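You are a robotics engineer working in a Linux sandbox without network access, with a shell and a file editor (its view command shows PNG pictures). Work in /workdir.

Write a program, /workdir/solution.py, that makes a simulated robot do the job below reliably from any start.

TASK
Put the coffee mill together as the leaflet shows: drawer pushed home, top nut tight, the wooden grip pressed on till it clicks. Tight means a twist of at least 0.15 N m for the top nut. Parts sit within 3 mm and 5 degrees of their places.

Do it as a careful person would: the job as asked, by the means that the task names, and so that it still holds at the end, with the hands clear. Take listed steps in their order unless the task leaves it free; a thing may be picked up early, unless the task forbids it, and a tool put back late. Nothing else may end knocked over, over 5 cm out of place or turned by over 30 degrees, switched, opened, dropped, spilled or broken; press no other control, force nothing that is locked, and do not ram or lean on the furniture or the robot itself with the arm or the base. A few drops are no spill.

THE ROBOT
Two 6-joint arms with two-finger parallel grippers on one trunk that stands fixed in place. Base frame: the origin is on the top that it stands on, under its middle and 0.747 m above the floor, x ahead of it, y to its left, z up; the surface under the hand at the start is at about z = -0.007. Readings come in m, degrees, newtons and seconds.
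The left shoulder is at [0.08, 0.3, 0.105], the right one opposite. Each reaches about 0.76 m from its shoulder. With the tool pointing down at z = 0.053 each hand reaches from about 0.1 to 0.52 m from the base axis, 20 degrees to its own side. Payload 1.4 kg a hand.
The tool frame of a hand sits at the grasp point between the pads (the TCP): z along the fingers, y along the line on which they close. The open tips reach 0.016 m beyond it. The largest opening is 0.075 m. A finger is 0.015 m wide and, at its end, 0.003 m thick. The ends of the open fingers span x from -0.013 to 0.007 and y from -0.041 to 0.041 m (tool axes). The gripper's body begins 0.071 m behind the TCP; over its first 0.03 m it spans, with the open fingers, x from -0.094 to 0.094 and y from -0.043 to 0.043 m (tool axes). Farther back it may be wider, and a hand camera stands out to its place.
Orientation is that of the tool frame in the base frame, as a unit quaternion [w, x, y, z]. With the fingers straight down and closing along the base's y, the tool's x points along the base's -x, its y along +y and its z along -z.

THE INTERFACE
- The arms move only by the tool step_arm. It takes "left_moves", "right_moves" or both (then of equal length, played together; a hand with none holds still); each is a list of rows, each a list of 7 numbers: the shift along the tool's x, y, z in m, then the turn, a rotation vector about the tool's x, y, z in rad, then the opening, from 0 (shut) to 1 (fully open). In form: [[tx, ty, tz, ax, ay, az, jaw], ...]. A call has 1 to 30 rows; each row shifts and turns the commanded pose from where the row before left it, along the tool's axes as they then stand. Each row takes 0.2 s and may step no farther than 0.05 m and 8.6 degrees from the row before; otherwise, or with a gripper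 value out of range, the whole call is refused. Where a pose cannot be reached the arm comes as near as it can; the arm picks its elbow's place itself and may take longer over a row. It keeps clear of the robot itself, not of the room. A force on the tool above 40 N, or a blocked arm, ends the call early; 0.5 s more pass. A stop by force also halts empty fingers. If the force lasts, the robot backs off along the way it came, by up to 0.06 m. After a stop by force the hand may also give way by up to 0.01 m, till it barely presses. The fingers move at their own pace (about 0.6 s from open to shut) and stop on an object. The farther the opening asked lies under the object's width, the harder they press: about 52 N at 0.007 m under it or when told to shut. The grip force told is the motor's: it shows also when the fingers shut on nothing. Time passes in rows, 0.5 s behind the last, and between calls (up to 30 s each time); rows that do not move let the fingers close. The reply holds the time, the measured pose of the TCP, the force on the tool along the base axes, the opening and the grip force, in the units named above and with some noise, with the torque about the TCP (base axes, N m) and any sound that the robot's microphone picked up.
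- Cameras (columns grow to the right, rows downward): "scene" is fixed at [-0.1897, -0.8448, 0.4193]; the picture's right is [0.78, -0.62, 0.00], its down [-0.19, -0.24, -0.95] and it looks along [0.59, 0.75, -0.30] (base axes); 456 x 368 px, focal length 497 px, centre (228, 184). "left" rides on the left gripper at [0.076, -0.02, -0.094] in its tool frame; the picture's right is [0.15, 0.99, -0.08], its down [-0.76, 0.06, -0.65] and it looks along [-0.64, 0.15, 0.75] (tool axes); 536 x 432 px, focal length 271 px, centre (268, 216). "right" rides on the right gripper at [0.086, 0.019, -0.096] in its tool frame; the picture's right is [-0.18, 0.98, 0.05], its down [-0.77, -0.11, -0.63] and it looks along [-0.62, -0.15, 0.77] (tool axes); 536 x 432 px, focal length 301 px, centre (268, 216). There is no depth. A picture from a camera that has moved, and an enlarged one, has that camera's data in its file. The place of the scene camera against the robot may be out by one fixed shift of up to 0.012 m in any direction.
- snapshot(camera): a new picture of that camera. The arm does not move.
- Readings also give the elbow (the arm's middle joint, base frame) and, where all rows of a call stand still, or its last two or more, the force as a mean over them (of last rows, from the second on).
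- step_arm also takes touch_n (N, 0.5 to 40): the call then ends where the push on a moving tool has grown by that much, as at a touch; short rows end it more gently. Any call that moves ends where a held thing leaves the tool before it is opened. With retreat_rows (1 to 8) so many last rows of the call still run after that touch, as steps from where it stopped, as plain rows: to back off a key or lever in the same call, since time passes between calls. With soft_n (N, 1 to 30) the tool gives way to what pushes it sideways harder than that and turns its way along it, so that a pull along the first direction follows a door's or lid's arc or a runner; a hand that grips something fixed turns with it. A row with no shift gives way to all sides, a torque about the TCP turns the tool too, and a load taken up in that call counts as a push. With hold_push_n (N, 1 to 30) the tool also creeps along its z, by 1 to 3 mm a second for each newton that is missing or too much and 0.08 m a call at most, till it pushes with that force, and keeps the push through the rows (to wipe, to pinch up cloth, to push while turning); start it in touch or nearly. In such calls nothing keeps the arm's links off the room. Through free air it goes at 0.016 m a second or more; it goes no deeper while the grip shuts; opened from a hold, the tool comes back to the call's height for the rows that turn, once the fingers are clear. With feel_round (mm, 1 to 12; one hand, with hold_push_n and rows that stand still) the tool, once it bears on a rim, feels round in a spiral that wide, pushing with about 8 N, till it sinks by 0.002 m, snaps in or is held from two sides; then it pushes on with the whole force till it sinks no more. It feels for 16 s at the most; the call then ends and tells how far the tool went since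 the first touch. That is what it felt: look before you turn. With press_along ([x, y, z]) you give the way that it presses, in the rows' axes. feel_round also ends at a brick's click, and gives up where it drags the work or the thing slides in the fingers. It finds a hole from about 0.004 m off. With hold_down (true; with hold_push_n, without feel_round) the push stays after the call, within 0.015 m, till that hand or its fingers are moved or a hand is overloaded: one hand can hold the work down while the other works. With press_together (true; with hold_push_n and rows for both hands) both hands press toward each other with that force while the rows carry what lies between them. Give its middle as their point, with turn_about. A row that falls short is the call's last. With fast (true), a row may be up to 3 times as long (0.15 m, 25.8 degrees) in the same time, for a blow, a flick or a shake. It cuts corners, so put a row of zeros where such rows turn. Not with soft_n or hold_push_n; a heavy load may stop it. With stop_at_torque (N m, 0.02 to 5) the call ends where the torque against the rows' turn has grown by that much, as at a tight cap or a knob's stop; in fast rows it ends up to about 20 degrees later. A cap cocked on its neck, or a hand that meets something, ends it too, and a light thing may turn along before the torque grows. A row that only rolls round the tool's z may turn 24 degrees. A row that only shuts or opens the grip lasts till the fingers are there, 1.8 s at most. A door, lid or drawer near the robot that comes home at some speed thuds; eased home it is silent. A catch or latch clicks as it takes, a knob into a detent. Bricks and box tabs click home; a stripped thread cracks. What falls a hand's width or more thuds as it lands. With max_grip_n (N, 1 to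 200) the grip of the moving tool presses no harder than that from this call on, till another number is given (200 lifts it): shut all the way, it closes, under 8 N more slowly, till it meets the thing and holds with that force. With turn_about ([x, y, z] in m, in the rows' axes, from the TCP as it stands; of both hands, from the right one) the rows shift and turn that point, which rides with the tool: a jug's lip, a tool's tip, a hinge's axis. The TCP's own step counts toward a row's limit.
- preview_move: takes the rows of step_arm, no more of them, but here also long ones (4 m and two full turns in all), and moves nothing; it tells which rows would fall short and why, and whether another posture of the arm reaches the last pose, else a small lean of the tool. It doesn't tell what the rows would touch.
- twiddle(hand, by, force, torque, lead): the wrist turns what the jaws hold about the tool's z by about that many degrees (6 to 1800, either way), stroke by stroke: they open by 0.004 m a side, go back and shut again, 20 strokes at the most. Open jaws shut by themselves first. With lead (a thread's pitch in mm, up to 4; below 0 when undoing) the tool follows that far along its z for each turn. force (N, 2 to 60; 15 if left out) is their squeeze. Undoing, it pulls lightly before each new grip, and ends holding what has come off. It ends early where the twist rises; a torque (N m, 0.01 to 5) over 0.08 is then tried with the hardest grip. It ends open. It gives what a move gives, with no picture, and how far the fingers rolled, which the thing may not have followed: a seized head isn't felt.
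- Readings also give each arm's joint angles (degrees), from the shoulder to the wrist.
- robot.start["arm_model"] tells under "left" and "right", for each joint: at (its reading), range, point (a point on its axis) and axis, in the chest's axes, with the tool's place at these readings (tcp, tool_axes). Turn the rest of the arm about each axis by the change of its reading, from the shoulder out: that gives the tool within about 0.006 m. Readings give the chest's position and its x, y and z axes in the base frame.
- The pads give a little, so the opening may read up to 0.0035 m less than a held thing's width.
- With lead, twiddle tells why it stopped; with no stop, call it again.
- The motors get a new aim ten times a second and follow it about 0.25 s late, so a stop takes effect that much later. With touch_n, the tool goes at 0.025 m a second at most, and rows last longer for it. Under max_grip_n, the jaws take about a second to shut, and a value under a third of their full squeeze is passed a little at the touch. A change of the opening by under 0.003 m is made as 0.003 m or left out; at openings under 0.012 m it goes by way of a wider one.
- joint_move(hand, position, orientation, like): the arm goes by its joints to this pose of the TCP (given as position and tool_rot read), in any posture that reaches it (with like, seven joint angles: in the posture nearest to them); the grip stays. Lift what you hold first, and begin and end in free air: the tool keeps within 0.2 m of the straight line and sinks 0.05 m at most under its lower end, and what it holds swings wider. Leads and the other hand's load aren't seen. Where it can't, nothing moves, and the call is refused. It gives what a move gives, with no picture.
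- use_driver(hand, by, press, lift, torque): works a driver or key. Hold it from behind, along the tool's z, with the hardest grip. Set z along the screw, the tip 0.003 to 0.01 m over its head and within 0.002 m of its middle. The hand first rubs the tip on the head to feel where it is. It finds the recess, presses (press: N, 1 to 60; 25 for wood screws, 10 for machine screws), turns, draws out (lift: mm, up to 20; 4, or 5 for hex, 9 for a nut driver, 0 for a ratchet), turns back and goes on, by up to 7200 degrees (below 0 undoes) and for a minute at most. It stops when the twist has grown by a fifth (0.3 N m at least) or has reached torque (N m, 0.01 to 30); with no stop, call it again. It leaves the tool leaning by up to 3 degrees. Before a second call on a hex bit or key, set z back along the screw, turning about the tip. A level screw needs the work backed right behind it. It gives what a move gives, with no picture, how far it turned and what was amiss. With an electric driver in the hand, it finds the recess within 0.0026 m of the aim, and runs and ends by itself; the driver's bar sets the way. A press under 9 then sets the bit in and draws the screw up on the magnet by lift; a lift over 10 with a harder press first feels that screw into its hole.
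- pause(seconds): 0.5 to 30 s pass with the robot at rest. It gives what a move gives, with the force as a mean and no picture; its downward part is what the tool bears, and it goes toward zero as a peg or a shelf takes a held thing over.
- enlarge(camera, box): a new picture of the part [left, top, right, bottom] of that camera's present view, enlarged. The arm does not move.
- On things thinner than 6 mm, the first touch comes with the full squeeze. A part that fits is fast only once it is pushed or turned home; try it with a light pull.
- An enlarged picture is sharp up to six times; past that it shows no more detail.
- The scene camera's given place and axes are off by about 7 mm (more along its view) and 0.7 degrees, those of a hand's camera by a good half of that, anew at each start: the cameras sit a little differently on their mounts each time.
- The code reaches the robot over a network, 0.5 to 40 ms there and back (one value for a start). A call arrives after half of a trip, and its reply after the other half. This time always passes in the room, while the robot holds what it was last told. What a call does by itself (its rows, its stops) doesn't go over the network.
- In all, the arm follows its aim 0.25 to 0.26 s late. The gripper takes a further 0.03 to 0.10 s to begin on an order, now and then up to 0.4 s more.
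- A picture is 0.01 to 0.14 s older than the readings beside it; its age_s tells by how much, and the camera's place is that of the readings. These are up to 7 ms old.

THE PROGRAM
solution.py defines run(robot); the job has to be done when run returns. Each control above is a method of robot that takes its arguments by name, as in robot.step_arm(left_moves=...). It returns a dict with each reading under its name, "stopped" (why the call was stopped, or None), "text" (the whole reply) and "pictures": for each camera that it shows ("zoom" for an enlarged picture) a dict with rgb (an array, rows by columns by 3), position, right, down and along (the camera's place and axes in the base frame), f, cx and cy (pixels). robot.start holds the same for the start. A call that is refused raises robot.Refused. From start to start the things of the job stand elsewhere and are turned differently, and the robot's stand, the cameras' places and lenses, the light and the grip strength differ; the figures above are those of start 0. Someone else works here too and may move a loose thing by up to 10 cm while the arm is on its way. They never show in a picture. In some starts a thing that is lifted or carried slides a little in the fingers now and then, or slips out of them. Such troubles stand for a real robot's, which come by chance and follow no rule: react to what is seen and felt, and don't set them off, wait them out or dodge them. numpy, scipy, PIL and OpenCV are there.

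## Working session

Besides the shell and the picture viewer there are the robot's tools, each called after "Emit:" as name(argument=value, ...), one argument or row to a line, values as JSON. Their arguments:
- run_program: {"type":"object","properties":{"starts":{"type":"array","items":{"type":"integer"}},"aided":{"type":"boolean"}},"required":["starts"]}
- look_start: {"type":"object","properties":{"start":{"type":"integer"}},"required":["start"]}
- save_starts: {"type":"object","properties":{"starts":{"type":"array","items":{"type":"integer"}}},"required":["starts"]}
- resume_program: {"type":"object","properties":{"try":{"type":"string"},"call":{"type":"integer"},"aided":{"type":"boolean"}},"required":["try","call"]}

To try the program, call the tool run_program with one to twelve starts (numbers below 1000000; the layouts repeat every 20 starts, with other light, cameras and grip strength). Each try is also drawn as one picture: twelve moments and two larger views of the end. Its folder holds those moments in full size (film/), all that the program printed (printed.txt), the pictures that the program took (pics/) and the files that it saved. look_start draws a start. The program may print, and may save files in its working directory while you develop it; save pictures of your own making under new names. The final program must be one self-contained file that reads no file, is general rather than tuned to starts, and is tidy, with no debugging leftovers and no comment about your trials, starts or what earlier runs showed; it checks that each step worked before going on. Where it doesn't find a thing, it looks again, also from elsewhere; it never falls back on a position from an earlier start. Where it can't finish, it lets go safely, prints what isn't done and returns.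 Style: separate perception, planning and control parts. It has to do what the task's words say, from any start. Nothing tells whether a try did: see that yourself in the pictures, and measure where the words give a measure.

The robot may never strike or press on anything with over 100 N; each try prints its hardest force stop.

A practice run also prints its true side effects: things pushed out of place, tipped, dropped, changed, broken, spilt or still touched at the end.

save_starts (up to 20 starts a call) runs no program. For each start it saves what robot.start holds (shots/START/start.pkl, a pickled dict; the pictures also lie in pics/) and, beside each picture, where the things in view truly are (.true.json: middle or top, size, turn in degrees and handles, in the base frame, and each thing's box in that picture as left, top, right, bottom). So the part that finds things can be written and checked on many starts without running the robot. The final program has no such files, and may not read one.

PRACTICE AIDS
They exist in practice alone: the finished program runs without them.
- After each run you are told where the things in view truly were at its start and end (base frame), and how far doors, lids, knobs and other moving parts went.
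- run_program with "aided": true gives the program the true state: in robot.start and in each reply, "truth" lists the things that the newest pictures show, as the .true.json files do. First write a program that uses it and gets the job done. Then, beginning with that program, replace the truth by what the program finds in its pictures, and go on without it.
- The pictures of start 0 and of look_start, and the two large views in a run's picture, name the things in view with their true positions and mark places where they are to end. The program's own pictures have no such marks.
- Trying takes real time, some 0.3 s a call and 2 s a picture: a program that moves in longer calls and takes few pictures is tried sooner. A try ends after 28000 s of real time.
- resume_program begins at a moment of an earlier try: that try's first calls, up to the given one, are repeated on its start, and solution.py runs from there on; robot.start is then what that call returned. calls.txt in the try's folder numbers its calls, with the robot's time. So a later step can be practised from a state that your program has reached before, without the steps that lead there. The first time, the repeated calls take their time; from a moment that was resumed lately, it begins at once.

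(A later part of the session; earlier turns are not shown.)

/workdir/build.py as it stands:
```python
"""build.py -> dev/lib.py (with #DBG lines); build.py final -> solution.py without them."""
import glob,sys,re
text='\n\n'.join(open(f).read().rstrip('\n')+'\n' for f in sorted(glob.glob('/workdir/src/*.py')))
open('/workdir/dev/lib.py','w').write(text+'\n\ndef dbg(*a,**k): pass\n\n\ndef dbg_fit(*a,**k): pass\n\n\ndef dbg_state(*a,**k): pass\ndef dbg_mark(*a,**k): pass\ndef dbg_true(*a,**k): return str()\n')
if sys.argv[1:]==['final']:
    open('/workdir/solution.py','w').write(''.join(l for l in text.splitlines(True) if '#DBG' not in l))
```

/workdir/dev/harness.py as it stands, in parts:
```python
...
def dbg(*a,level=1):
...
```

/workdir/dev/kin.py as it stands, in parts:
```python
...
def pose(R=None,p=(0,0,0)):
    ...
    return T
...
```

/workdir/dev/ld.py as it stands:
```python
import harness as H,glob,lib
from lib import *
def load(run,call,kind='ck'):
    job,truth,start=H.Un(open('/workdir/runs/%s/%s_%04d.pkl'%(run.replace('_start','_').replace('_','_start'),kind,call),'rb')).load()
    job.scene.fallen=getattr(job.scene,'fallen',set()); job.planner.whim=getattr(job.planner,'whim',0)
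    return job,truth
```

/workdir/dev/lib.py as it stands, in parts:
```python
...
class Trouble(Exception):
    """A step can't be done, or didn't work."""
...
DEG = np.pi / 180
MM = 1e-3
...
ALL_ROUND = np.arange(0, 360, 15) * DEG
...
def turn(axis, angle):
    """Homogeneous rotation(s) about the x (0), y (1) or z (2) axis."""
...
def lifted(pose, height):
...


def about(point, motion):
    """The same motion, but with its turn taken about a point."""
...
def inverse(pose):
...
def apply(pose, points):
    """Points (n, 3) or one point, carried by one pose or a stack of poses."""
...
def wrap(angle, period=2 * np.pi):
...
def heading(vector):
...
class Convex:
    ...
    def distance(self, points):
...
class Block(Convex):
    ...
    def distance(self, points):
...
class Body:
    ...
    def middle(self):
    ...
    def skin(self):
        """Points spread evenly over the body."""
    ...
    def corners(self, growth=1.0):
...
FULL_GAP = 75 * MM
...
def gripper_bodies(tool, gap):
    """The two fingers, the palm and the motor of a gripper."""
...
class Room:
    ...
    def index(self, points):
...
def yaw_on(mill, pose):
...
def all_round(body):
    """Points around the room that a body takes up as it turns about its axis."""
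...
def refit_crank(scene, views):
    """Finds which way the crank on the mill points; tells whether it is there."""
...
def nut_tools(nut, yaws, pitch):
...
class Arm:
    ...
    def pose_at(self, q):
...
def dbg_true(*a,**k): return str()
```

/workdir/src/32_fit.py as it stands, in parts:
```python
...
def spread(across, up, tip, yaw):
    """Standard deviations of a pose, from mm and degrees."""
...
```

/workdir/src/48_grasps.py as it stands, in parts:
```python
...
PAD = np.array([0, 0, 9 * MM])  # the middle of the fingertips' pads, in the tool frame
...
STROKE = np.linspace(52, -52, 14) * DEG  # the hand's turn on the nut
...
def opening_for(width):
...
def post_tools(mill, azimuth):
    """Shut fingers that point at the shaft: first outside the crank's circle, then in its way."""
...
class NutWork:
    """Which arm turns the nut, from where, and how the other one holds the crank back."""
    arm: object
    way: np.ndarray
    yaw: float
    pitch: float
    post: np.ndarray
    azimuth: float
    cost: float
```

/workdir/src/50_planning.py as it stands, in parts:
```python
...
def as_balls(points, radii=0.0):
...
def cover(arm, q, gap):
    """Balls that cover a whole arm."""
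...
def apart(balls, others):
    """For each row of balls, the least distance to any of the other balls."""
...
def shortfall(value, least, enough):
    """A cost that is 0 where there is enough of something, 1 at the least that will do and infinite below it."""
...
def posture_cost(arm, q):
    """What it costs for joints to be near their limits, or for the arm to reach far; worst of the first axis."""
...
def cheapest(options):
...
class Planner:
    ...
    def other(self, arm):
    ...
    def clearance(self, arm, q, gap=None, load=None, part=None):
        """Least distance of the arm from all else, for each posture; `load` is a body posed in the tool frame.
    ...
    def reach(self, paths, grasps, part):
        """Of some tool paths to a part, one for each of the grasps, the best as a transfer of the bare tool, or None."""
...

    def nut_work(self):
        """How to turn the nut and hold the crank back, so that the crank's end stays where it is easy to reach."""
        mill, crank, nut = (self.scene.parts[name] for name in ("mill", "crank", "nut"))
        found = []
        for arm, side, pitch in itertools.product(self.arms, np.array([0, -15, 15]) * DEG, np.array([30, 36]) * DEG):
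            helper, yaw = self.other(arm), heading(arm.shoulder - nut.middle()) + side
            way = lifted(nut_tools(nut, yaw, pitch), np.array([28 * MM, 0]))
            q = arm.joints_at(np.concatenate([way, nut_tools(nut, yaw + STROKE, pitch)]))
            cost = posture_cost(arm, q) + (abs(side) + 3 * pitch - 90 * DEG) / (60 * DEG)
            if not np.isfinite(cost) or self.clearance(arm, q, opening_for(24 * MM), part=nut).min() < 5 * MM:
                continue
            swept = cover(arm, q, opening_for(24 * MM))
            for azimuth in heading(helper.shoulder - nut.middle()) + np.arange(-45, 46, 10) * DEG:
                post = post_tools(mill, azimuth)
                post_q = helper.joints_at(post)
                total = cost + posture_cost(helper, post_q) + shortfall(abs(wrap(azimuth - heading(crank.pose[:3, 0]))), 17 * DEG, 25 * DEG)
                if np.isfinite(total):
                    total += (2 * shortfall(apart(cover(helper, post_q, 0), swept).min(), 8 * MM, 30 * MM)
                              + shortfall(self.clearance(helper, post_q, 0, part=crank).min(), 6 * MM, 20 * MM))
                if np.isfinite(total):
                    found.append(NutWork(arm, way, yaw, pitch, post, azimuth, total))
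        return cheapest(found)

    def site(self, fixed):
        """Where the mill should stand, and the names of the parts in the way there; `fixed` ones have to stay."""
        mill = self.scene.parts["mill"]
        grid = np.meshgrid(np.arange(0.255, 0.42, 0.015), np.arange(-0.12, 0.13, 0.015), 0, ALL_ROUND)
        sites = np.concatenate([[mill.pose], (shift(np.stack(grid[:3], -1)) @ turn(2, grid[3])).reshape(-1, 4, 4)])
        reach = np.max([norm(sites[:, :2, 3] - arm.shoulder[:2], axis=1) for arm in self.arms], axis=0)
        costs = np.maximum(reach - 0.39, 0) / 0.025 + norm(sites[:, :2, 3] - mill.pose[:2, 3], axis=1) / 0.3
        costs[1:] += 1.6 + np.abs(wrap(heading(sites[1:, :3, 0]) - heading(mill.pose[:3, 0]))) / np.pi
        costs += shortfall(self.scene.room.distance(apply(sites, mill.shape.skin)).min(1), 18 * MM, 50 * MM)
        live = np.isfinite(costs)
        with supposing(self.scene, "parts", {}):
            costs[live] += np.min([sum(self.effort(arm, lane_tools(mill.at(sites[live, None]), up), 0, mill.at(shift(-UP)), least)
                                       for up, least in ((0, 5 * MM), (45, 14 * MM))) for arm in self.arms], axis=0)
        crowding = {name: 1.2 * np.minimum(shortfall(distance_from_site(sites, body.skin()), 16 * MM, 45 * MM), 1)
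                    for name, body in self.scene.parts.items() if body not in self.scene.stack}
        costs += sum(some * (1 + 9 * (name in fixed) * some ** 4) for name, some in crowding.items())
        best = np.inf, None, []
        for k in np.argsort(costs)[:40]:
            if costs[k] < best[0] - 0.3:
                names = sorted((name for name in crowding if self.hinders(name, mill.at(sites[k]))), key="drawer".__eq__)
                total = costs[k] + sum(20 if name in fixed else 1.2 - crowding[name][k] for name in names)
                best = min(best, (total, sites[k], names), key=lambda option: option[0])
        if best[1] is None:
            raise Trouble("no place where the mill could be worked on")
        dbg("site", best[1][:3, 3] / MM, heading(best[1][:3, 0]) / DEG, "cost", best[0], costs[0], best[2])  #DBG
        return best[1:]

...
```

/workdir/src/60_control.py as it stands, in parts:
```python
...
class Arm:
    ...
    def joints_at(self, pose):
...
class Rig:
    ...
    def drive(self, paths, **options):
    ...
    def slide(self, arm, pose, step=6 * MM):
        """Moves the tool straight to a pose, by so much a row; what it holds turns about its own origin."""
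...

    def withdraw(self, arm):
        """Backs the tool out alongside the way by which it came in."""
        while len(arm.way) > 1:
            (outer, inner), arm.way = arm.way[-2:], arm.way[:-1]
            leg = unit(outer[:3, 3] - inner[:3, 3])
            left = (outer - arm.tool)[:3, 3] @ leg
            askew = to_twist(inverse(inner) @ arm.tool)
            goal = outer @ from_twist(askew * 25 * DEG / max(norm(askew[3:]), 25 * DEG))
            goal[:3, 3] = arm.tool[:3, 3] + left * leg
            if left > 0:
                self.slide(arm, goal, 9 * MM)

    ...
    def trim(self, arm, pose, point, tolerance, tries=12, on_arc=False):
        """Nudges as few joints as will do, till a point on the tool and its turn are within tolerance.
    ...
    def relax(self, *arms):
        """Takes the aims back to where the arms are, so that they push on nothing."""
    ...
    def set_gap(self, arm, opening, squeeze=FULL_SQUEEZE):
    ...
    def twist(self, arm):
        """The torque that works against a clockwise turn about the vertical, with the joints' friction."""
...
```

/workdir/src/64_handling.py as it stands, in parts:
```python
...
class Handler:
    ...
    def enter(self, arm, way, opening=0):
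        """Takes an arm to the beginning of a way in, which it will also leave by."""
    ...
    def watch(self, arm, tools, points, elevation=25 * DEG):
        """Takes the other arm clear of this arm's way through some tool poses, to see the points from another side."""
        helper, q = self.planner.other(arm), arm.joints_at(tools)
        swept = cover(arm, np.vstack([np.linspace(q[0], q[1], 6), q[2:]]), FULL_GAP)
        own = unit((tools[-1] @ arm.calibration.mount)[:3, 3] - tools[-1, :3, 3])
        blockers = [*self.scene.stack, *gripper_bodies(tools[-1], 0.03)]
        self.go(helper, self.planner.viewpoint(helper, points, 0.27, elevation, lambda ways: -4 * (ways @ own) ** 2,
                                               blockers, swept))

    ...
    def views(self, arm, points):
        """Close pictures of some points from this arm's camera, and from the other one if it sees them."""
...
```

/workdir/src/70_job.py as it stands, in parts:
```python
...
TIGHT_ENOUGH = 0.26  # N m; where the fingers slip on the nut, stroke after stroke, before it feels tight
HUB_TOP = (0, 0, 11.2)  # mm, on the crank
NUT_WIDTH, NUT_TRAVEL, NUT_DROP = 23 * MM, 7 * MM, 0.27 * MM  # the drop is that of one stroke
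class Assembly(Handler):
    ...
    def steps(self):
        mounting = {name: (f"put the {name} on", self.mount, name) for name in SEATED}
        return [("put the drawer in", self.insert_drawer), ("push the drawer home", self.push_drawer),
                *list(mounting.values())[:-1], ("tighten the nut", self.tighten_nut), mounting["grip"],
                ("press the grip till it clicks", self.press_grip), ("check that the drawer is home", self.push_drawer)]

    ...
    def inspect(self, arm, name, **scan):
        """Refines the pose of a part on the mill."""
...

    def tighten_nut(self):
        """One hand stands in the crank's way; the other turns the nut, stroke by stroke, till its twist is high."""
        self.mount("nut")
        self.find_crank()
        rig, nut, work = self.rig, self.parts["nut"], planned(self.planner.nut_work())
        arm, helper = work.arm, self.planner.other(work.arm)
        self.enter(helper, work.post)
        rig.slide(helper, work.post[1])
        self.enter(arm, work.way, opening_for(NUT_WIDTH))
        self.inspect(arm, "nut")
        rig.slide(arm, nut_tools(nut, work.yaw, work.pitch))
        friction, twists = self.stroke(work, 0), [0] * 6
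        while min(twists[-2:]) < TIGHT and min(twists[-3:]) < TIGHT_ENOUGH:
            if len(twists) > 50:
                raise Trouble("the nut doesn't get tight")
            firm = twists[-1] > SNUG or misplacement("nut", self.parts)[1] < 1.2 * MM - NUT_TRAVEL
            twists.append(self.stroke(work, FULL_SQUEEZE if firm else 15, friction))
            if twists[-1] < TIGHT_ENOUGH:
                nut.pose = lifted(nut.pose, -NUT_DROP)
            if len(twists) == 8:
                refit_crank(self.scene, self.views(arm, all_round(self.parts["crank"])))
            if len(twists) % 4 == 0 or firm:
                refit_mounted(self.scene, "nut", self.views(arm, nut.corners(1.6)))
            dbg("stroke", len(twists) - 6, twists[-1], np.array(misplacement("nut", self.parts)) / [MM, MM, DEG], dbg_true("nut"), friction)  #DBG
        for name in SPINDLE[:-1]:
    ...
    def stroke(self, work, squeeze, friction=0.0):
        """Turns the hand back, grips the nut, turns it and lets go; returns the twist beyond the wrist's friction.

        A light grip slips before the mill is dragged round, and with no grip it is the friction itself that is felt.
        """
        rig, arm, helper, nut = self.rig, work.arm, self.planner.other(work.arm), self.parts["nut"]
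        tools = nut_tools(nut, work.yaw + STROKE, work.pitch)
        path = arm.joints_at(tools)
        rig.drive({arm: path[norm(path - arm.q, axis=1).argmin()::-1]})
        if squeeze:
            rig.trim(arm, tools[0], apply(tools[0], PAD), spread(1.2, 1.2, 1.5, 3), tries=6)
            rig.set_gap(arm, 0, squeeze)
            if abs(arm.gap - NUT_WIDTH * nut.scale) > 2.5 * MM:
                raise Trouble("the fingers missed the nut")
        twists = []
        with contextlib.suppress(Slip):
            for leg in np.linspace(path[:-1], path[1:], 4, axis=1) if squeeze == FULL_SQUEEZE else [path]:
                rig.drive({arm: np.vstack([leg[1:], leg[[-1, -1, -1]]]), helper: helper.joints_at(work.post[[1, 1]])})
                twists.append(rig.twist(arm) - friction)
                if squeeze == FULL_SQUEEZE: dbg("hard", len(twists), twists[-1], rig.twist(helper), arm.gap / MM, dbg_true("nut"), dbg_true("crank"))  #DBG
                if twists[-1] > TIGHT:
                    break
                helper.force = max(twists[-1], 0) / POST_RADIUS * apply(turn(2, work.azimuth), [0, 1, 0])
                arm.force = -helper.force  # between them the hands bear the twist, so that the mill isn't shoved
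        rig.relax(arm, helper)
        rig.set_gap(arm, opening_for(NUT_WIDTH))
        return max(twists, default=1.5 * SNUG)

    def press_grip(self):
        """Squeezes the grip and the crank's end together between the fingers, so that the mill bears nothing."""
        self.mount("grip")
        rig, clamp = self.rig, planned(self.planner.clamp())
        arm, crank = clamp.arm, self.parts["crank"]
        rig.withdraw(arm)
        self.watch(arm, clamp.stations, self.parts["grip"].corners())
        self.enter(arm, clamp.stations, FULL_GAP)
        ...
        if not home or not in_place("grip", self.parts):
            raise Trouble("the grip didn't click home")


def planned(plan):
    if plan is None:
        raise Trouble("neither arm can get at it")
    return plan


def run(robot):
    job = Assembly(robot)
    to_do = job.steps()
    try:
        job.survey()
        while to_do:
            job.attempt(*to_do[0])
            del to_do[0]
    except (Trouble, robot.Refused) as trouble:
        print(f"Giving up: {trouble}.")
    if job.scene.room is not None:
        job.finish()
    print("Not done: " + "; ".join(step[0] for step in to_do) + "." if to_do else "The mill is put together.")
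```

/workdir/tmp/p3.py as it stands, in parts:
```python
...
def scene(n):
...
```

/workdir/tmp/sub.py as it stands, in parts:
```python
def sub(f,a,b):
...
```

```bash
cd /workdir && python3 build.py && cat > tmp/k1.py <<'E'
from ld import *
import os
for d in sorted(glob.glob('runs/046_*')+glob.glob('runs/051_*')+glob.glob('runs/054_*')):
    f=sorted(glob.glob(d+'/ck_*.pkl'))[-1]
    try: job,truth=load(os.path.basename(d),int(f[-8:-4]))
    except Exception as e: print(d,e); continue
    if 'check' not in job.title: print(d,job.title); continue
    P=job.parts; nut,crank,grip,mill=P['nut'],P['crank'],P['grip'],P['mill']
    print(f,'crank yaw %.0f'%(yaw_on(mill,crank.pose)/DEG),'mill',mill.pose[:2,3].round(3),'yaw %.0f'%(heading(mill.pose[:3,0])/DEG))
for pitch in (30,36):
    tool=nut_tools(nut,0.,pitch*DEG); G=gripper_bodies(tool,.04); out=[]
    for a in ALL_ROUND[:13]:
        m=about(nut.pose[:3,3],turn(2,a-heading(crank.pose[:3,0])))
        pts=apply(m,np.vstack([grip.skin(),crank.skin()[(crank.shape.skin[:,0]>.02)]]))
        out.append(min(g.distance(pts).min() for g in G)/MM)
    print(pitch,np.round(out))
E
./py tmp/k1.py
```

```text
runs/046_start119/ck_0878.pkl crank yaw 49 mill [0.3 0. ] yaw -120
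runs/046_start120 put the drawer inTraceback (most recent call last):
  File "/workdir/tmp/k1.py", line 4, in <module>
    f=sorted(glob.glob(d+'/ck_*.pkl'))[-1]
      ~~~~~~~~~~~~~~~~~~~~~~~~~~~~~~~~^^^^
IndexError: list index out of range
```

```bash
cd /workdir && sed -i "s|    f=sorted(glob.glob(d+'/ck_\*.pkl'))\[-1\]|    if not glob.glob(d+'/ck_*.pkl'): continue\n    f=sorted(glob.glob(d+'/ck_*.pkl'))[-1]|" tmp/k1.py && ./py tmp/k1.py
```

```text
runs/046_start119/ck_0878.pkl crank yaw 49 mill [0.3 0. ] yaw -120
runs/046_start120 put the drawer in
runs/046_start122/ck_0902.pkl crank yaw 155 mill [ 0.3 -0. ] yaw -59
runs/046_start124/ck_0826.pkl crank yaw 166 mill [ 0.3 -0. ] yaw -61
runs/051_start125/ck_0975.pkl crank yaw 23 mill [ 0.3 -0. ] yaw -120
runs/051_start126 put the nut on
runs/051_start127/ck_1256.pkl crank yaw 98 mill [0.3 0. ] yaw -17
runs/051_start130/ck_1008.pkl crank yaw 91 mill [0.3 0. ] yaw -4
runs/054_start131 put the ring on
runs/054_start132 tighten the nut
runs/054_start133 put the shaft on
runs/054_start134 put the ring on
30 [24. 22. 19. 15. 10.  9.  9. 10. 13. 16. 19. 20. 21.]
36 [23. 23. 20. 16. 12.  8. 10.  9. 13. 16. 19. 21. 22.]
```

```bash
cd /workdir && cp -r src tmp/src_059 && cat > tmp/e.py <<'E'
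from sub import sub
sub('src/48_grasps.py','''    pitch: float
    post: np.ndarray
    azimuth: float
    cost: float
''','''    pitch: float
    cost: float
    post: np.ndarray = None
    azimuth: float = 0.0

    def tools(self, nut, turns):
        """The tool poses on the nut, for some turns of the hand from the middle of its stroke."""
        return nut_tools(nut, self.yaw + turns, self.pitch)
''')
s=open('src/50_planning.py').read()
a=s.index('    def nut_work(self):'); b=s.index('    def site(self, fixed):')
s=s[:a]+'''    def nut_turns(self):
        """The ways in which a hand can turn the nut."""
        nut = self.scene.parts["nut"]
        for arm, side, pitch in itertools.product(self.arms, np.array([0, -15, 15]) * DEG, np.array([30, 36]) * DEG):
            yaw = heading(arm.shoulder - nut.middle()) + side
            way = lifted(nut_tools(nut, yaw, pitch), np.array([28 * MM, 0]))
            q = arm.joints_at(np.concatenate([way, nut_tools(nut, yaw + STROKE, pitch)]))
            cost = posture_cost(arm, q) + (abs(side) + 3 * pitch - 90 * DEG) / (60 * DEG)
            if np.isfinite(cost) and self.clearance(arm, q, opening_for(24 * MM), part=nut).min() >= 5 * MM:
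                yield NutWork(arm, way, yaw, pitch, cost)

    def nut_work(self):
        """How to turn the nut and hold the crank back, so that the crank's end stays where it is easy to reach."""
        mill, crank, nut = (self.scene.parts[name] for name in ("mill", "crank", "nut"))
        found = []
        for work in self.nut_turns():
            arm, helper = work.arm, self.other(work.arm)
            swept = cover(arm, arm.joints_at(np.concatenate([work.way, work.tools(nut, STROKE)])), opening_for(24 * MM))
            for azimuth in heading(helper.shoulder - nut.middle()) + np.arange(-45, 46, 10) * DEG:
                post = post_tools(mill, azimuth)
                q, from_crank = helper.joints_at(post), abs(wrap(azimuth - heading(crank.pose[:3, 0])))
                cost = work.cost + posture_cost(helper, q) + shortfall(from_crank, 17 * DEG, 25 * DEG)
                if np.isfinite(cost):
                    cost += (2 * shortfall(apart(cover(helper, q, 0), swept).min(), 8 * MM, 30 * MM)
                             + shortfall(self.clearance(helper, q, 0, part=crank).min(), 6 * MM, 20 * MM))
                if np.isfinite(cost):
                    found.append(replace(work, cost=cost, post=post, azimuth=azimuth))
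        return cheapest(found)

'''+s[b:]
open('src/50_planning.py','w').write(s)

sub('src/60_control.py','''    def withdraw(self, arm):''','''    def swivel(self, arm, point, angle):
        """Turns the tool about the vertical through a point; returns the pose that it was sent to."""
        poses = about(point, turn(2, np.linspace(0, angle, 3 + int(abs(angle) / (7 * DEG)))[1:])) @ arm.tool
        self.drive({arm: arm.joints_at(poses)})
        return poses[-1]

    def withdraw(self, arm):''')

sub('src/64_handling.py','''        """Takes the other arm clear of this arm's way through some tool poses, to see the points from another side."""
        helper, q = self.planner.other(arm), arm.joints_at(tools)
        swept = cover(arm, np.vstack([np.linspace(q[0], q[1], 6), q[2:]]), FULL_GAP)
''','''        """Takes the other arm clear of this arm's way through some tool poses, to see the points from another side."""
        helper, q = self.planner.other(arm), arm.joints_at(tools)
        swept = np.vstack([*cover(arm, np.vstack([np.linspace(q[0], q[1], 6), q[2:]]), FULL_GAP), as_balls(points)])
''')

J='src/70_job.py'
sub(J,'''                ("press the grip till it clicks", self.press_grip), ("check that the drawer is home", self.push_drawer)]''',
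'''                ("press the grip till it clicks", self.press_grip), ("check that the drawer is home", self.push_drawer),
                ("leave the crank pointing as drawn", self.point_crank)]''')
sub(J,'''        self.enter(arm, work.way, opening_for(NUT_WIDTH))
        self.inspect(arm, "nut")
        rig.slide(arm, nut_tools(nut, work.yaw, work.pitch))
        friction,''','''        self.reach_nut(work)
        friction,''')
sub(J,'''    def tighten_nut(self):''','''    def reach_nut(self, work):
        self.enter(work.arm, work.way, opening_for(NUT_WIDTH))
        self.inspect(work.arm, "nut")
        self.rig.slide(work.arm, work.tools(self.parts["nut"], 0))

    def grip_nut(self, arm, tool, squeeze):
        self.rig.trim(arm, tool, apply(tool, PAD), spread(1.2, 1.2, 1.5, 3), tries=6)
        self.rig.set_gap(arm, 0, squeeze)
        if abs(arm.gap - NUT_WIDTH * self.parts["nut"].scale) > 2.5 * MM:
            raise Trouble("the fingers missed the nut")

    def tighten_nut(self):''')
sub(J,'''        tools = nut_tools(nut, work.yaw + STROKE, work.pitch)
''','''        tools = work.tools(nut, STROKE)
''')
sub(J,'''            rig.trim(arm, tools[0], apply(tools[0], PAD), spread(1.2, 1.2, 1.5, 3), tries=6)
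            rig.set_gap(arm, 0, squeeze)
            if abs(arm.gap - NUT_WIDTH * nut.scale) > 2.5 * MM:
                raise Trouble("the fingers missed the nut")
''','''            self.grip_nut(arm, tools[0], squeeze)
''')
sub(J,'FULL_SQUEEZE if firm else 15,','FULL_SQUEEZE if firm else LIGHT_SQUEEZE,')
sub(J,'''HUB_TOP = (0, 0, 11.2)''','''LIGHT_SQUEEZE = 15  # N
HUB_TOP = (0, 0, 11.2)''')
sub(J,'''            raise Trouble("the grip didn't click home")
''','''            raise Trouble("the grip didn't click home")

    def point_crank(self):
        """Turns the whole spindle on by its tight nut, till the crank points to the right of the drawer."""
        rig, (mill, crank, nut, grip) = self.rig, (self.parts[name] for name in ("mill", "crank", "nut", "grip"))
        work = planned(cheapest(self.planner.nut_turns()))
        arm, points = work.arm, np.vstack([all_round(crank), mill.corners()])
        self.watch(arm, np.concatenate([work.way, work.tools(nut, np.r_[STROKE, 0])]), points, 35 * DEG)
        self.reach_nut(work)
        angle = 0
        for _ in range(10):
            on_crank = inverse(crank.pose) @ grip.pose
            if not refit_crank(self.scene, self.views(arm, points)):
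                raise Trouble("the crank is out of sight")
            grip.pose = crank.pose @ on_crank
            to_go = (yaw_on(mill, crank.pose) + 10 * DEG) % (2 * np.pi) - 10 * DEG
            dbg("point", to_go / DEG, dbg_true("crank"), dbg_true("nut"), rig.twist(arm))  #DBG
            if abs(to_go) < 0.8 * DEG:
                return
            last, angle = angle, min(to_go, np.ptp(STROKE))
            rig.swivel(arm, nut.middle(), (last + angle) / 2)
            self.grip_nut(arm, work.tools(nut, angle / 2), LIGHT_SQUEEZE)
            dbg("gripped", dbg_true("crank"))  #DBG
            goal = rig.swivel(arm, nut.middle(), -angle)
            dbg("turned", dbg_true("crank"), rig.twist(arm))  #DBG
            rig.trim(arm, goal, nut.middle(), spread(3, 3, 3, 0.4), tries=5)
            dbg("trimmed", dbg_true("crank"))  #DBG
            rig.relax(arm)
            rig.set_gap(arm, opening_for(NUT_WIDTH))
            for body in (crank, grip):
                body.pose = about(nut.middle(), turn(2, -angle)) @ body.pose
        raise Trouble("the crank doesn't follow the nut")
''')
E
./py tmp/e.py && python3 build.py && grep -n "def dbg_true" -A22 dev/harness.py; grep -n "def spread" -A6 src/*.py; grep -n "def best_fit" -A40 src/32_fit.py; ls runs/046_start124/ck* runs/046_start119/ck* runs/046_start122/ck* | tail -50 | tr '\n' ' '
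```

```text
src/32_fit.py:5:def spread(across, up, tip, yaw):
src/32_fit.py-6-    """Standard deviations of a pose, from mm and degrees."""
src/32_fit.py-7-    return np.array([across * MM, across * MM, up * MM, tip * DEG, tip * DEG, yaw * DEG])
src/32_fit.py-8-
src/32_fit.py-9-
src/32_fit.py-10-def sample(image, pixels):
src/32_fit.py-11-    """The image's values at (rows, columns, 2) pixel positions; zero outside it."""
210:def best_fit(bodies, views, freedoms, blockers, least, yaws=(), where=None):
211-    """Fits ever more loosely till the bodies are well confirmed; None, with nothing moved, if the first one never is.
212-
213-    It is the first freedom that is loosened and, for several bodies, the second. With `yaws`, the first is also
214-    tried turned by each of them, and the edges picked by `where` decide.
215-    """
216-    best, best_score, best_poses = None, -np.inf, []
217-    for slacks in [(1, 1), (2.5, 1), (6, 1)] + [(1, 5)] * (len(bodies) > 1):
218-        for yaw in yaws if len(yaws) and max(slacks) < 5 else [0]:
219-            own = [replace(freedom, spread=freedom.spread * slack)
220-                   for freedom, slack in zip(freedoms, itertools.chain(slacks, itertools.repeat(1)))]
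221-            fit = Fit(bodies, views, own, blockers)
222-            own[0].move(np.r_[0, 0, 0, yaw * bodies[0].pose[:3, 2]])
223-            score = fit.run().support() + fit.support(bodies[0]) + 2 * fit.support(bodies[0], where) - 0.03 * max(slacks)
224-            if score > best_score:
225-                best, best_score, best_poses = fit, score, fit.poses()
226-            restore(fit.before)
227-        if best.support(bodies[0]) > least + 0.2 and best.support() > 0.5:
228-            break
229-    dbg_fit(best)  #DBG
230-    if best.support(bodies[0]) < least:
231-        return None
232-    restore(best_poses)
233-    return best
runs/046_start119/ck_0072.pkl runs/046_start119/ck_0193.pkl runs/046_start119/ck_0211.pkl runs/046_start119/ck_0825.pkl runs/046_start119/ck_0878.pkl runs/046_start122/ck_0072.pkl runs/046_start122/ck_0101.pkl runs/046_start122/ck_0195.pkl runs/046_start122/ck_0215.pkl runs/046_start122/ck_0250.pkl runs/046_start122/ck_0292.pkl runs/046_start122/ck_0338.pkl runs/046_start122/ck_0375.pkl runs/046_start122/ck_0420.pkl runs/046_start122/ck_0468.pkl runs/046_start122/ck_0514.pkl runs/046_start122/ck_0836.pkl runs/046_start122/ck_0884.pkl runs/046_start122/ck_0902.pkl runs/046_start124/ck_0072.pkl runs/046_start124/ck_0177.pkl runs/046_start124/ck_0196.pkl runs/046_start124/ck_0237.pkl runs/046_start124/ck_0274.pkl runs/046_start124/ck_0324.pkl runs/046_start124/ck_0383.pkl runs/046_start124/ck_0424.pkl runs/046_start124/ck_0475.pkl runs/046_start124/ck_0519.pkl runs/046_start124/ck_0758.pkl runs/046_start124/ck_0768.pkl runs/046_start124/ck_0812.pkl runs/046_start124/ck_0826.pkl 
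```

```bash
cd /workdir && grep -n "dbg_true" -B1 -A12 dev/harness.py | head -60; ./st "attempts=9"; cat solution.py
```

```text
63-    P=Proxy(robot,resume[1] if resume else 0); LOG=open('log.txt','w')
64:    lib.dbg,lib.dbg_fit,lib.dbg_state,lib.dbg_mark,lib.dbg_true=dbg,dbg_fit,dbg_state,dbg_mark,rel
65-    if not hasattr(lib,'_patched'): draw.patch(lib); lib._patched=1
66-    if resume:
67-        job,P.truth,P.start=Un(open(glob.glob('/workdir/runs/%03d*/ck_%04d.pkl'%resume if isinstance(resume[0],int) else '/workdir/runs/%s/ck_%04d.pkl'%resume)[0],'rb')).load()
68-        return P,job
69-    return P,None
import sys; sys.path.insert(0,'/workdir/dev')
from t import *
def run(robot): full(robot,attempts=9)
```

```bash
cd /workdir && cat > tmp/k2.py <<'E'
from ld import *
import time
for r,c in (('046_119',878),('046_122',902),('051_125',975),('051_127',1256),('051_130',1008)):
    job,truth=load(r,c); P=job.parts; nut,crank,grip,mill=P['nut'],P['crank'],P['grip'],P['mill']; out=[]
    for a in ALL_ROUND[::2]:
        for b in (crank,grip): b.pose=about(nut.middle(),turn(2,30*DEG))@b.pose
        W=list(job.planner.nut_turns()); out.append('%d/%.1f'%(len(W),cheapest(W).cost))
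    print(r,out, job.planner.nut_work().cost)
    work=cheapest(W); points=np.vstack([all_round(crank), mill.corners()])
    job.go=lambda arm,q: print(arm.side,(q/DEG).round(),(arm.pose_at(q)@arm.calibration.mount)[:3,3].round(3))
    job.watch(work.arm, np.concatenate([work.way, work.tools(nut, np.r_[STROKE, 0])]), points, 35 * DEG)
E
./py tmp/k2.py
```

```text
046_119 ['4/0.7', '4/0.7', '4/0.7', '4/0.7', '4/0.7', '4/0.7', '4/0.7', '4/0.7', '4/0.7', '4/0.7', '4/0.7', '4/0.7'] 1.0129435869154257
right [ 22. -40. 130.  55. -40.  52.] [ 0.1 -0.1  0.3]
046_122 ['5/0.3', '5/0.3', '5/0.3', '5/0.3', '5/0.3', '5/0.3', '5/0.3', '5/0.3', '5/0.3', '5/0.3', '5/0.3', '5/0.3'] 0.658859168423267
left [-88. -24. 108.  78. -29.  74.] [0.2 0.2 0.3]
051_125 ['4/0.3', '4/0.3', '4/0.3', '4/0.3', '4/0.3', '4/0.3', '4/0.3', '4/0.3', '4/0.3', '4/0.3', '4/0.3', '4/0.3'] 0.7124970570693392
left [ -6. -14. 127.  65.  55. -57.] [0.2 0.2 0.3]
051_127 ['4/0.6', '4/0.6', '4/0.6', '4/0.6', '4/0.6', '4/0.6', '4/0.6', '4/0.6', '4/0.6', '4/0.6', '4/0.6', '4/0.6'] 0.8558858693120743
right [ 12. -19. 108.  77. -39.  17.] [ 0.1 -0.2  0.3]
051_130 ['4/0.7', '4/0.7', '4/0.7', '4/0.7', '4/0.7', '4/0.7', '4/0.7', '4/0.7', '4/0.7', '4/0.7', '4/0.7', '4/0.7'] 0.8114323553291185
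right [ 93. -43. 138.  55.  46. -94.] [ 0.2 -0.2  0.3]
```

Emit:
run_program(
  starts=[139,140,141,142,143],
  aided=true,
)

```text
start 139: the program ran to its end; ended at 1184 s after 850 calls; force stops 0; side effects: none; picture: runs/060_start139/film.png
truly, at the start (base frame, m): mill body middle [0.409, 0.109, 0.046], turned 152.0 degrees; mill drawer middle [0.206, 0.061, 0.012], turned 177.0 degrees; burr shaft middle [0.327, -0.161, 0.071], turned -32.0 degrees; ring burr middle [0.336, -0.264, 0.005], turned -175.0 degrees; copper hopper middle [0.192, 0.244, 0.025], turned 170.0 degrees; hopper lid middle [0.343, 0.26, 0.005], turned 118.0 degrees; crank middle [0.33, -0.041, 0.008], turned -15.0 degrees; top nut middle [0.476, -0.266, 0.003], turned -85.0 degrees; crank grip middle [0.4, -0.233, 0.007], turned -71.0 degrees; tube cap middle [0.373, 0.353, 0.003], turned -79.0 degrees; tube cap middle [0.363, 0.411, 0.003], turned -114.0 degrees; burr holder middle [0.327, -0.161, 0.007], turned -101.0 degrees; tube cap middle [0.434, 0.466, 0.003], turned -144.0 degrees; tube cap middle [0.372, 0.514, 0.003], turned -67.0 degrees; tube cap middle [0.525, 0.477, 0.003], turned -125.0 degrees; tube cap middle [0.308, 0.517, 0.003], turned -133.0 degrees
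truly, at the end (base frame, m): mill body middle [0.277, 0.016, 0.046], turned -122.0 degrees; copper hopper middle [0.278, 0.017, 0.116], turned 92.0 degrees; hopper lid middle [0.278, 0.017, 0.152], turned 39.0 degrees; thrust collar middle [0.278, 0.016, 0.168], turned -134.0 degrees; crank middle [0.256, -0.018, 0.188], turned -122.0 degrees; top nut middle [0.278, 0.016, 0.194], turned 1.0 degrees; crank grip middle [0.234, -0.054, 0.2], turned -139.0 degrees; tube cap middle [0.373, 0.353, 0.003], turned -79.0 degrees; tube cap middle [0.363, 0.411, 0.003], turned -114.0 degrees; burr holder middle [0.329, -0.159, 0.007], turned -101.0 degrees; tube cap middle [0.308, 0.517, 0.003], turned -133.0 degrees; tube cap middle [0.372, 0.514, 0.003], turned -67.0 degrees; tube cap middle [0.434, 0.466, 0.003], turned -144.0 degrees; scrap tray middle [0.301, -0.587, 0.012], turned -59.0 degrees; tube cap middle [0.525, 0.477, 0.003], turned -125.0 degrees
DONE
850 calls 2126s

start 140: the program ran to its end; ended at 1673 s after 1096 calls; force stops 0; side effects: none; picture: runs/060_start140/film.png
truly, at the start (base frame, m): mill body middle [0.412, -0.075, 0.045], turned 159.0 degrees; mill drawer middle [0.343, 0.163, 0.01], turned -42.0 degrees; burr shaft middle [0.37, -0.214, 0.069], turned -174.0 degrees; ring burr middle [0.233, -0.014, 0.003], turned 36.0 degrees; copper hopper middle [0.199, 0.221, 0.024], turned -7.0 degrees; hopper lid middle [0.43, 0.118, 0.004], turned -86.0 degrees; thrust collar middle [0.252, -0.242, -0.002], turned 132.0 degrees; crank middle [0.547, -0.366, 0.007], turned 50.0 degrees; top nut middle [0.186, -0.192, 0.002], turned -6.0 degrees; crank grip middle [0.44, -0.197, 0.005], turned -75.0 degrees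; tube cap middle [0.43, 0.337, 0.001], turned -117.0 degrees; tube cap middle [0.35, 0.349, 0.001], turned -94.0 degrees; burr holder middle [0.37, -0.214, 0.005], turned -82.0 degrees; tube cap middle [0.472, 0.397, 0.001], turned -89.0 degrees; tube cap middle [0.358, 0.425, 0.001], turned -103.0 degrees; tube cap middle [0.418, 0.435, 0.001], turned -97.0 degrees
truly, at the end (base frame, m): mill body middle [0.3, -0.021, 0.045], turned -120.0 degrees; mill drawer middle [0.288, -0.014, 0.022], turned -120.0 degrees; copper hopper middle [0.299, -0.02, 0.114], turned -111.0 degrees; hopper lid middle [0.299, -0.02, 0.15], turned -25.0 degrees; thrust collar middle [0.299, -0.02, 0.166], turned -131.0 degrees; crank middle [0.279, -0.055, 0.186], turned -121.0 degrees; top nut middle [0.3, -0.02, 0.192], turned -97.0 degrees; crank grip middle [0.258, -0.09, 0.198], turned 50.0 degrees; tube cap middle [0.235, 0.353, 0.001], turned -117.0 degrees; tube cap middle [0.35, 0.349, 0.001], turned -94.0 degrees; tube cap middle [0.215, 0.449, 0.001], turned -136.0 degrees; burr holder middle [0.372, -0.213, 0.005], turned -82.0 degrees; tube cap middle [0.358, 0.425, 0.001], turned -103.0 degrees; tube cap middle [0.43, 0.337, 0.001], turned -117.0 degrees; tube cap middle [0.418, 0.435, 0.001], turned -97.0 degrees; tube cap middle [0.472, 0.397, 0.001], turned -89.0 degrees
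To put the drawer in: the ring isn't where it was.
To put the ring on: an arm was stopped in row 4 (right hand): the held thing left the tool; the commanded pose is now the measured one.
To put the grip on: the grip has shifted.
DONE
1096 calls 3038s

start 141: the program ran to its end; ended at 1487 s after 1029 calls; force stops 0; side effects: none; picture: runs/060_start141/film.png
truly, at the start (base frame, m): mill body middle [0.352, -0.072, 0.045], turned -78.0 degrees; mill drawer middle [0.251, 0.114, 0.011], turned -87.0 degrees; burr shaft middle [0.389, -0.215, 0.069], turned 3.0 degrees; ring burr middle [0.106, -0.149, 0.004], turned -110.0 degrees; copper hopper middle [0.337, 0.21, 0.024], turned -70.0 degrees; hopper lid middle [0.413, 0.081, 0.005], turned 14.0 degrees; thrust collar middle [0.005, -0.119, -0.001], turned -20.0 degrees; crank middle [0.236, -0.159, 0.007], turned -72.0 degrees; crank grip middle [0.185, 0.004, 0.006], turned 96.0 degrees; tube cap middle [0.388, 0.284, 0.002], turned -71.0 degrees; tube cap middle [0.33, 0.313, 0.002], turned -128.0 degrees; tube cap middle [0.467, 0.314, 0.002], turned -84.0 degrees; burr holder middle [0.389, -0.215, 0.006], turned -116.0 degrees; tube cap middle [0.391, 0.402, 0.002], turned -96.0 degrees; tube cap middle [0.323, 0.422, 0.002], turned -99.0 degrees; tube cap middle [0.227, 0.343, 0.002], turned -107.0 degrees
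truly, at the end (base frame, m): mill body middle [0.274, -0.004, 0.045], turned -121.0 degrees; mill drawer middle [0.263, 0.004, 0.022], turned -121.0 degrees; copper hopper middle [0.273, -0.003, 0.113], turned -100.0 degrees; hopper lid middle [0.274, -0.003, 0.149], turned -19.0 degrees; thrust collar middle [0.274, -0.003, 0.165], turned 136.0 degrees; crank middle [0.253, -0.037, 0.184], turned -121.0 degrees; top nut middle [0.274, -0.003, 0.191], turned 113.0 degrees; crank grip middle [0.232, -0.072, 0.196], turned 50.0 degrees; tube cap middle [0.227, 0.343, 0.002], turned -107.0 degrees; tube cap middle [0.323, 0.422, 0.002], turned -99.0 degrees; tube cap middle [0.388, 0.284, 0.002], turned -71.0 degrees; burr holder middle [0.392, -0.214, 0.006], turned -116.0 degrees; tube cap middle [0.467, 0.314, 0.002], turned -84.0 degrees; dose stand middle [0.308, 0.637, 0.017], turned -99.0 degrees; leaflet middle [0.56, -0.083, 0.123], turned -96.0 degrees
To put the collar on: an arm was stopped in row 1 (right hand): the held thing left the tool; the commanded pose is now the measured one.
DONE
1029 calls 2904s

start 142: the program ran to its end; ended at 1303 s after 900 calls; force stops 0; side effects: none; picture: runs/060_start142/film.png
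truly, at the start (base frame, m): mill body middle [0.383, -0.052, 0.042], turned -95.0 degrees; mill drawer middle [0.258, 0.168, 0.009], turned 95.0 degrees; burr shaft middle [0.476, -0.204, 0.066], turned 147.0 degrees; ring burr middle [0.55, -0.306, 0.002], turned 27.0 degrees; copper hopper middle [0.493, 0.301, 0.022], turned -176.0 degrees; hopper lid middle [0.397, 0.146, 0.003], turned -41.0 degrees; thrust collar middle [0.246, 0.09, -0.003], turned 84.0 degrees; crank middle [0.284, -0.327, 0.006], turned -64.0 degrees; top nut middle [0.293, -0.246, 0.001], turned -157.0 degrees; crank grip middle [0.333, -0.174, 0.004], turned -64.0 degrees; tube cap middle [0.401, 0.367, 0.001], turned -77.0 degrees; burr holder middle [0.476, -0.204, 0.004], turned -100.0 degrees; tube cap middle [0.471, 0.397, 0.001], turned -96.0 degrees; tube cap middle [0.285, 0.416, 0.001], turned -58.0 degrees; tube cap middle [0.51, 0.445, 0.001], turned -71.0 degrees; tube cap middle [0.443, 0.48, 0.001], turned -129.0 degrees
truly, at the end (base frame, m): mill body middle [0.306, -0.014, 0.042], turned -60.0 degrees; mill drawer middle [0.295, -0.021, 0.02], turned -60.0 degrees; copper hopper middle [0.304, -0.013, 0.109], turned 131.0 degrees; hopper lid middle [0.304, -0.013, 0.144], turned -112.0 degrees; thrust collar middle [0.304, -0.013, 0.159], turned 128.0 degrees; crank middle [0.323, -0.047, 0.179], turned -61.0 degrees; top nut middle [0.304, -0.013, 0.185], turned -50.0 degrees; crank grip middle [0.343, -0.081, 0.191], turned -20.0 degrees; tube cap middle [0.285, 0.416, 0.001], turned -58.0 degrees; tube cap middle [0.401, 0.367, 0.001], turned -77.0 degrees; tube cap middle [0.471, 0.397, 0.001], turned -96.0 degrees; tube cap middle [0.319, 0.529, 0.001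], turned -131.0 degrees; tube cap middle [0.381, 0.518, 0.001], turned -125.0 degrees; tube cap middle [0.443, 0.48, 0.001], turned -129.0 degrees; burr holder middle [0.477, -0.204, 0.004], turned -100.0 degrees; scrap tray middle [0.397, -0.58, 0.01], turned -102.0 degrees
DONE
900 calls 2611s

start 143: the program ran to its end; ended at 1365 s after 989 calls; force stops 0; side effects: none; picture: runs/060_start143/film.png
truly, at the start (base frame, m): mill body middle [0.396, 0.009, 0.045], turned -122.0 degrees; mill drawer middle [0.409, 0.199, 0.011], turned -109.0 degrees; burr shaft middle [0.416, -0.127, 0.07], turned -121.0 degrees; ring burr middle [0.238, -0.173, 0.003], turned -74.0 degrees; copper hopper middle [0.24, 0.298, 0.024], turned -49.0 degrees; hopper lid middle [0.311, -0.119, 0.004], turned -61.0 degrees; thrust collar middle [0.241, -0.014, -0.002], turned -68.0 degrees; crank middle [0.331, -0.317, 0.007], turned -80.0 degrees; top nut middle [0.4, -0.249, 0.002], turned -21.0 degrees; crank grip middle [0.356, -0.211, 0.005], turned -1.0 degrees; tube cap middle [0.434, 0.398, 0.001], turned -106.0 degrees; tube cap middle [0.365, 0.416, 0.001], turned -57.0 degrees; burr holder middle [0.416, -0.127, 0.005], turned -75.0 degrees; tube cap middle [0.347, 0.475, 0.001], turned -62.0 degrees; tube cap middle [0.397, 0.509, 0.001], turned -91.0 degrees; tube cap middle [0.485, 0.522, 0.001], turned -75.0 degrees
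truly, at the end (base frame, m): mill body middle [0.306, -0.003, 0.045], turned -121.0 degrees; mill drawer middle [0.294, 0.003, 0.022], turned -121.0 degrees; copper hopper middle [0.304, -0.002, 0.115], turned -37.0 degrees; hopper lid middle [0.304, -0.002, 0.151], turned 70.0 degrees; thrust collar middle [0.304, -0.002, 0.168], turned 63.0 degrees; crank middle [0.283, -0.038, 0.187], turned -120.0 degrees; top nut middle [0.304, -0.003, 0.194], turned 53.0 degrees; crank grip middle [0.262, -0.074, 0.2], turned -19.0 degrees; tube cap middle [0.241, 0.414, 0.001], turned -123.0 degrees; tube cap middle [0.365, 0.416, 0.001], turned -57.0 degrees; tube cap middle [0.347, 0.475, 0.001], turned -62.0 degrees; tube cap middle [0.245, 0.498, 0.001], turned -148.0 degrees; tube cap middle [0.397, 0.509, 0.001], turned -91.0 degrees; burr holder middle [0.42, -0.125, 0.005], turned -75.0 degrees; scrap tray middle [0.371, -0.621, 0.012], turned -117.0 degrees
To put the shaft on: an arm was stopped in row 8 (right hand): the held thing left the tool; the commanded pose is now the measured one.
DONE
989 calls 2604s
```

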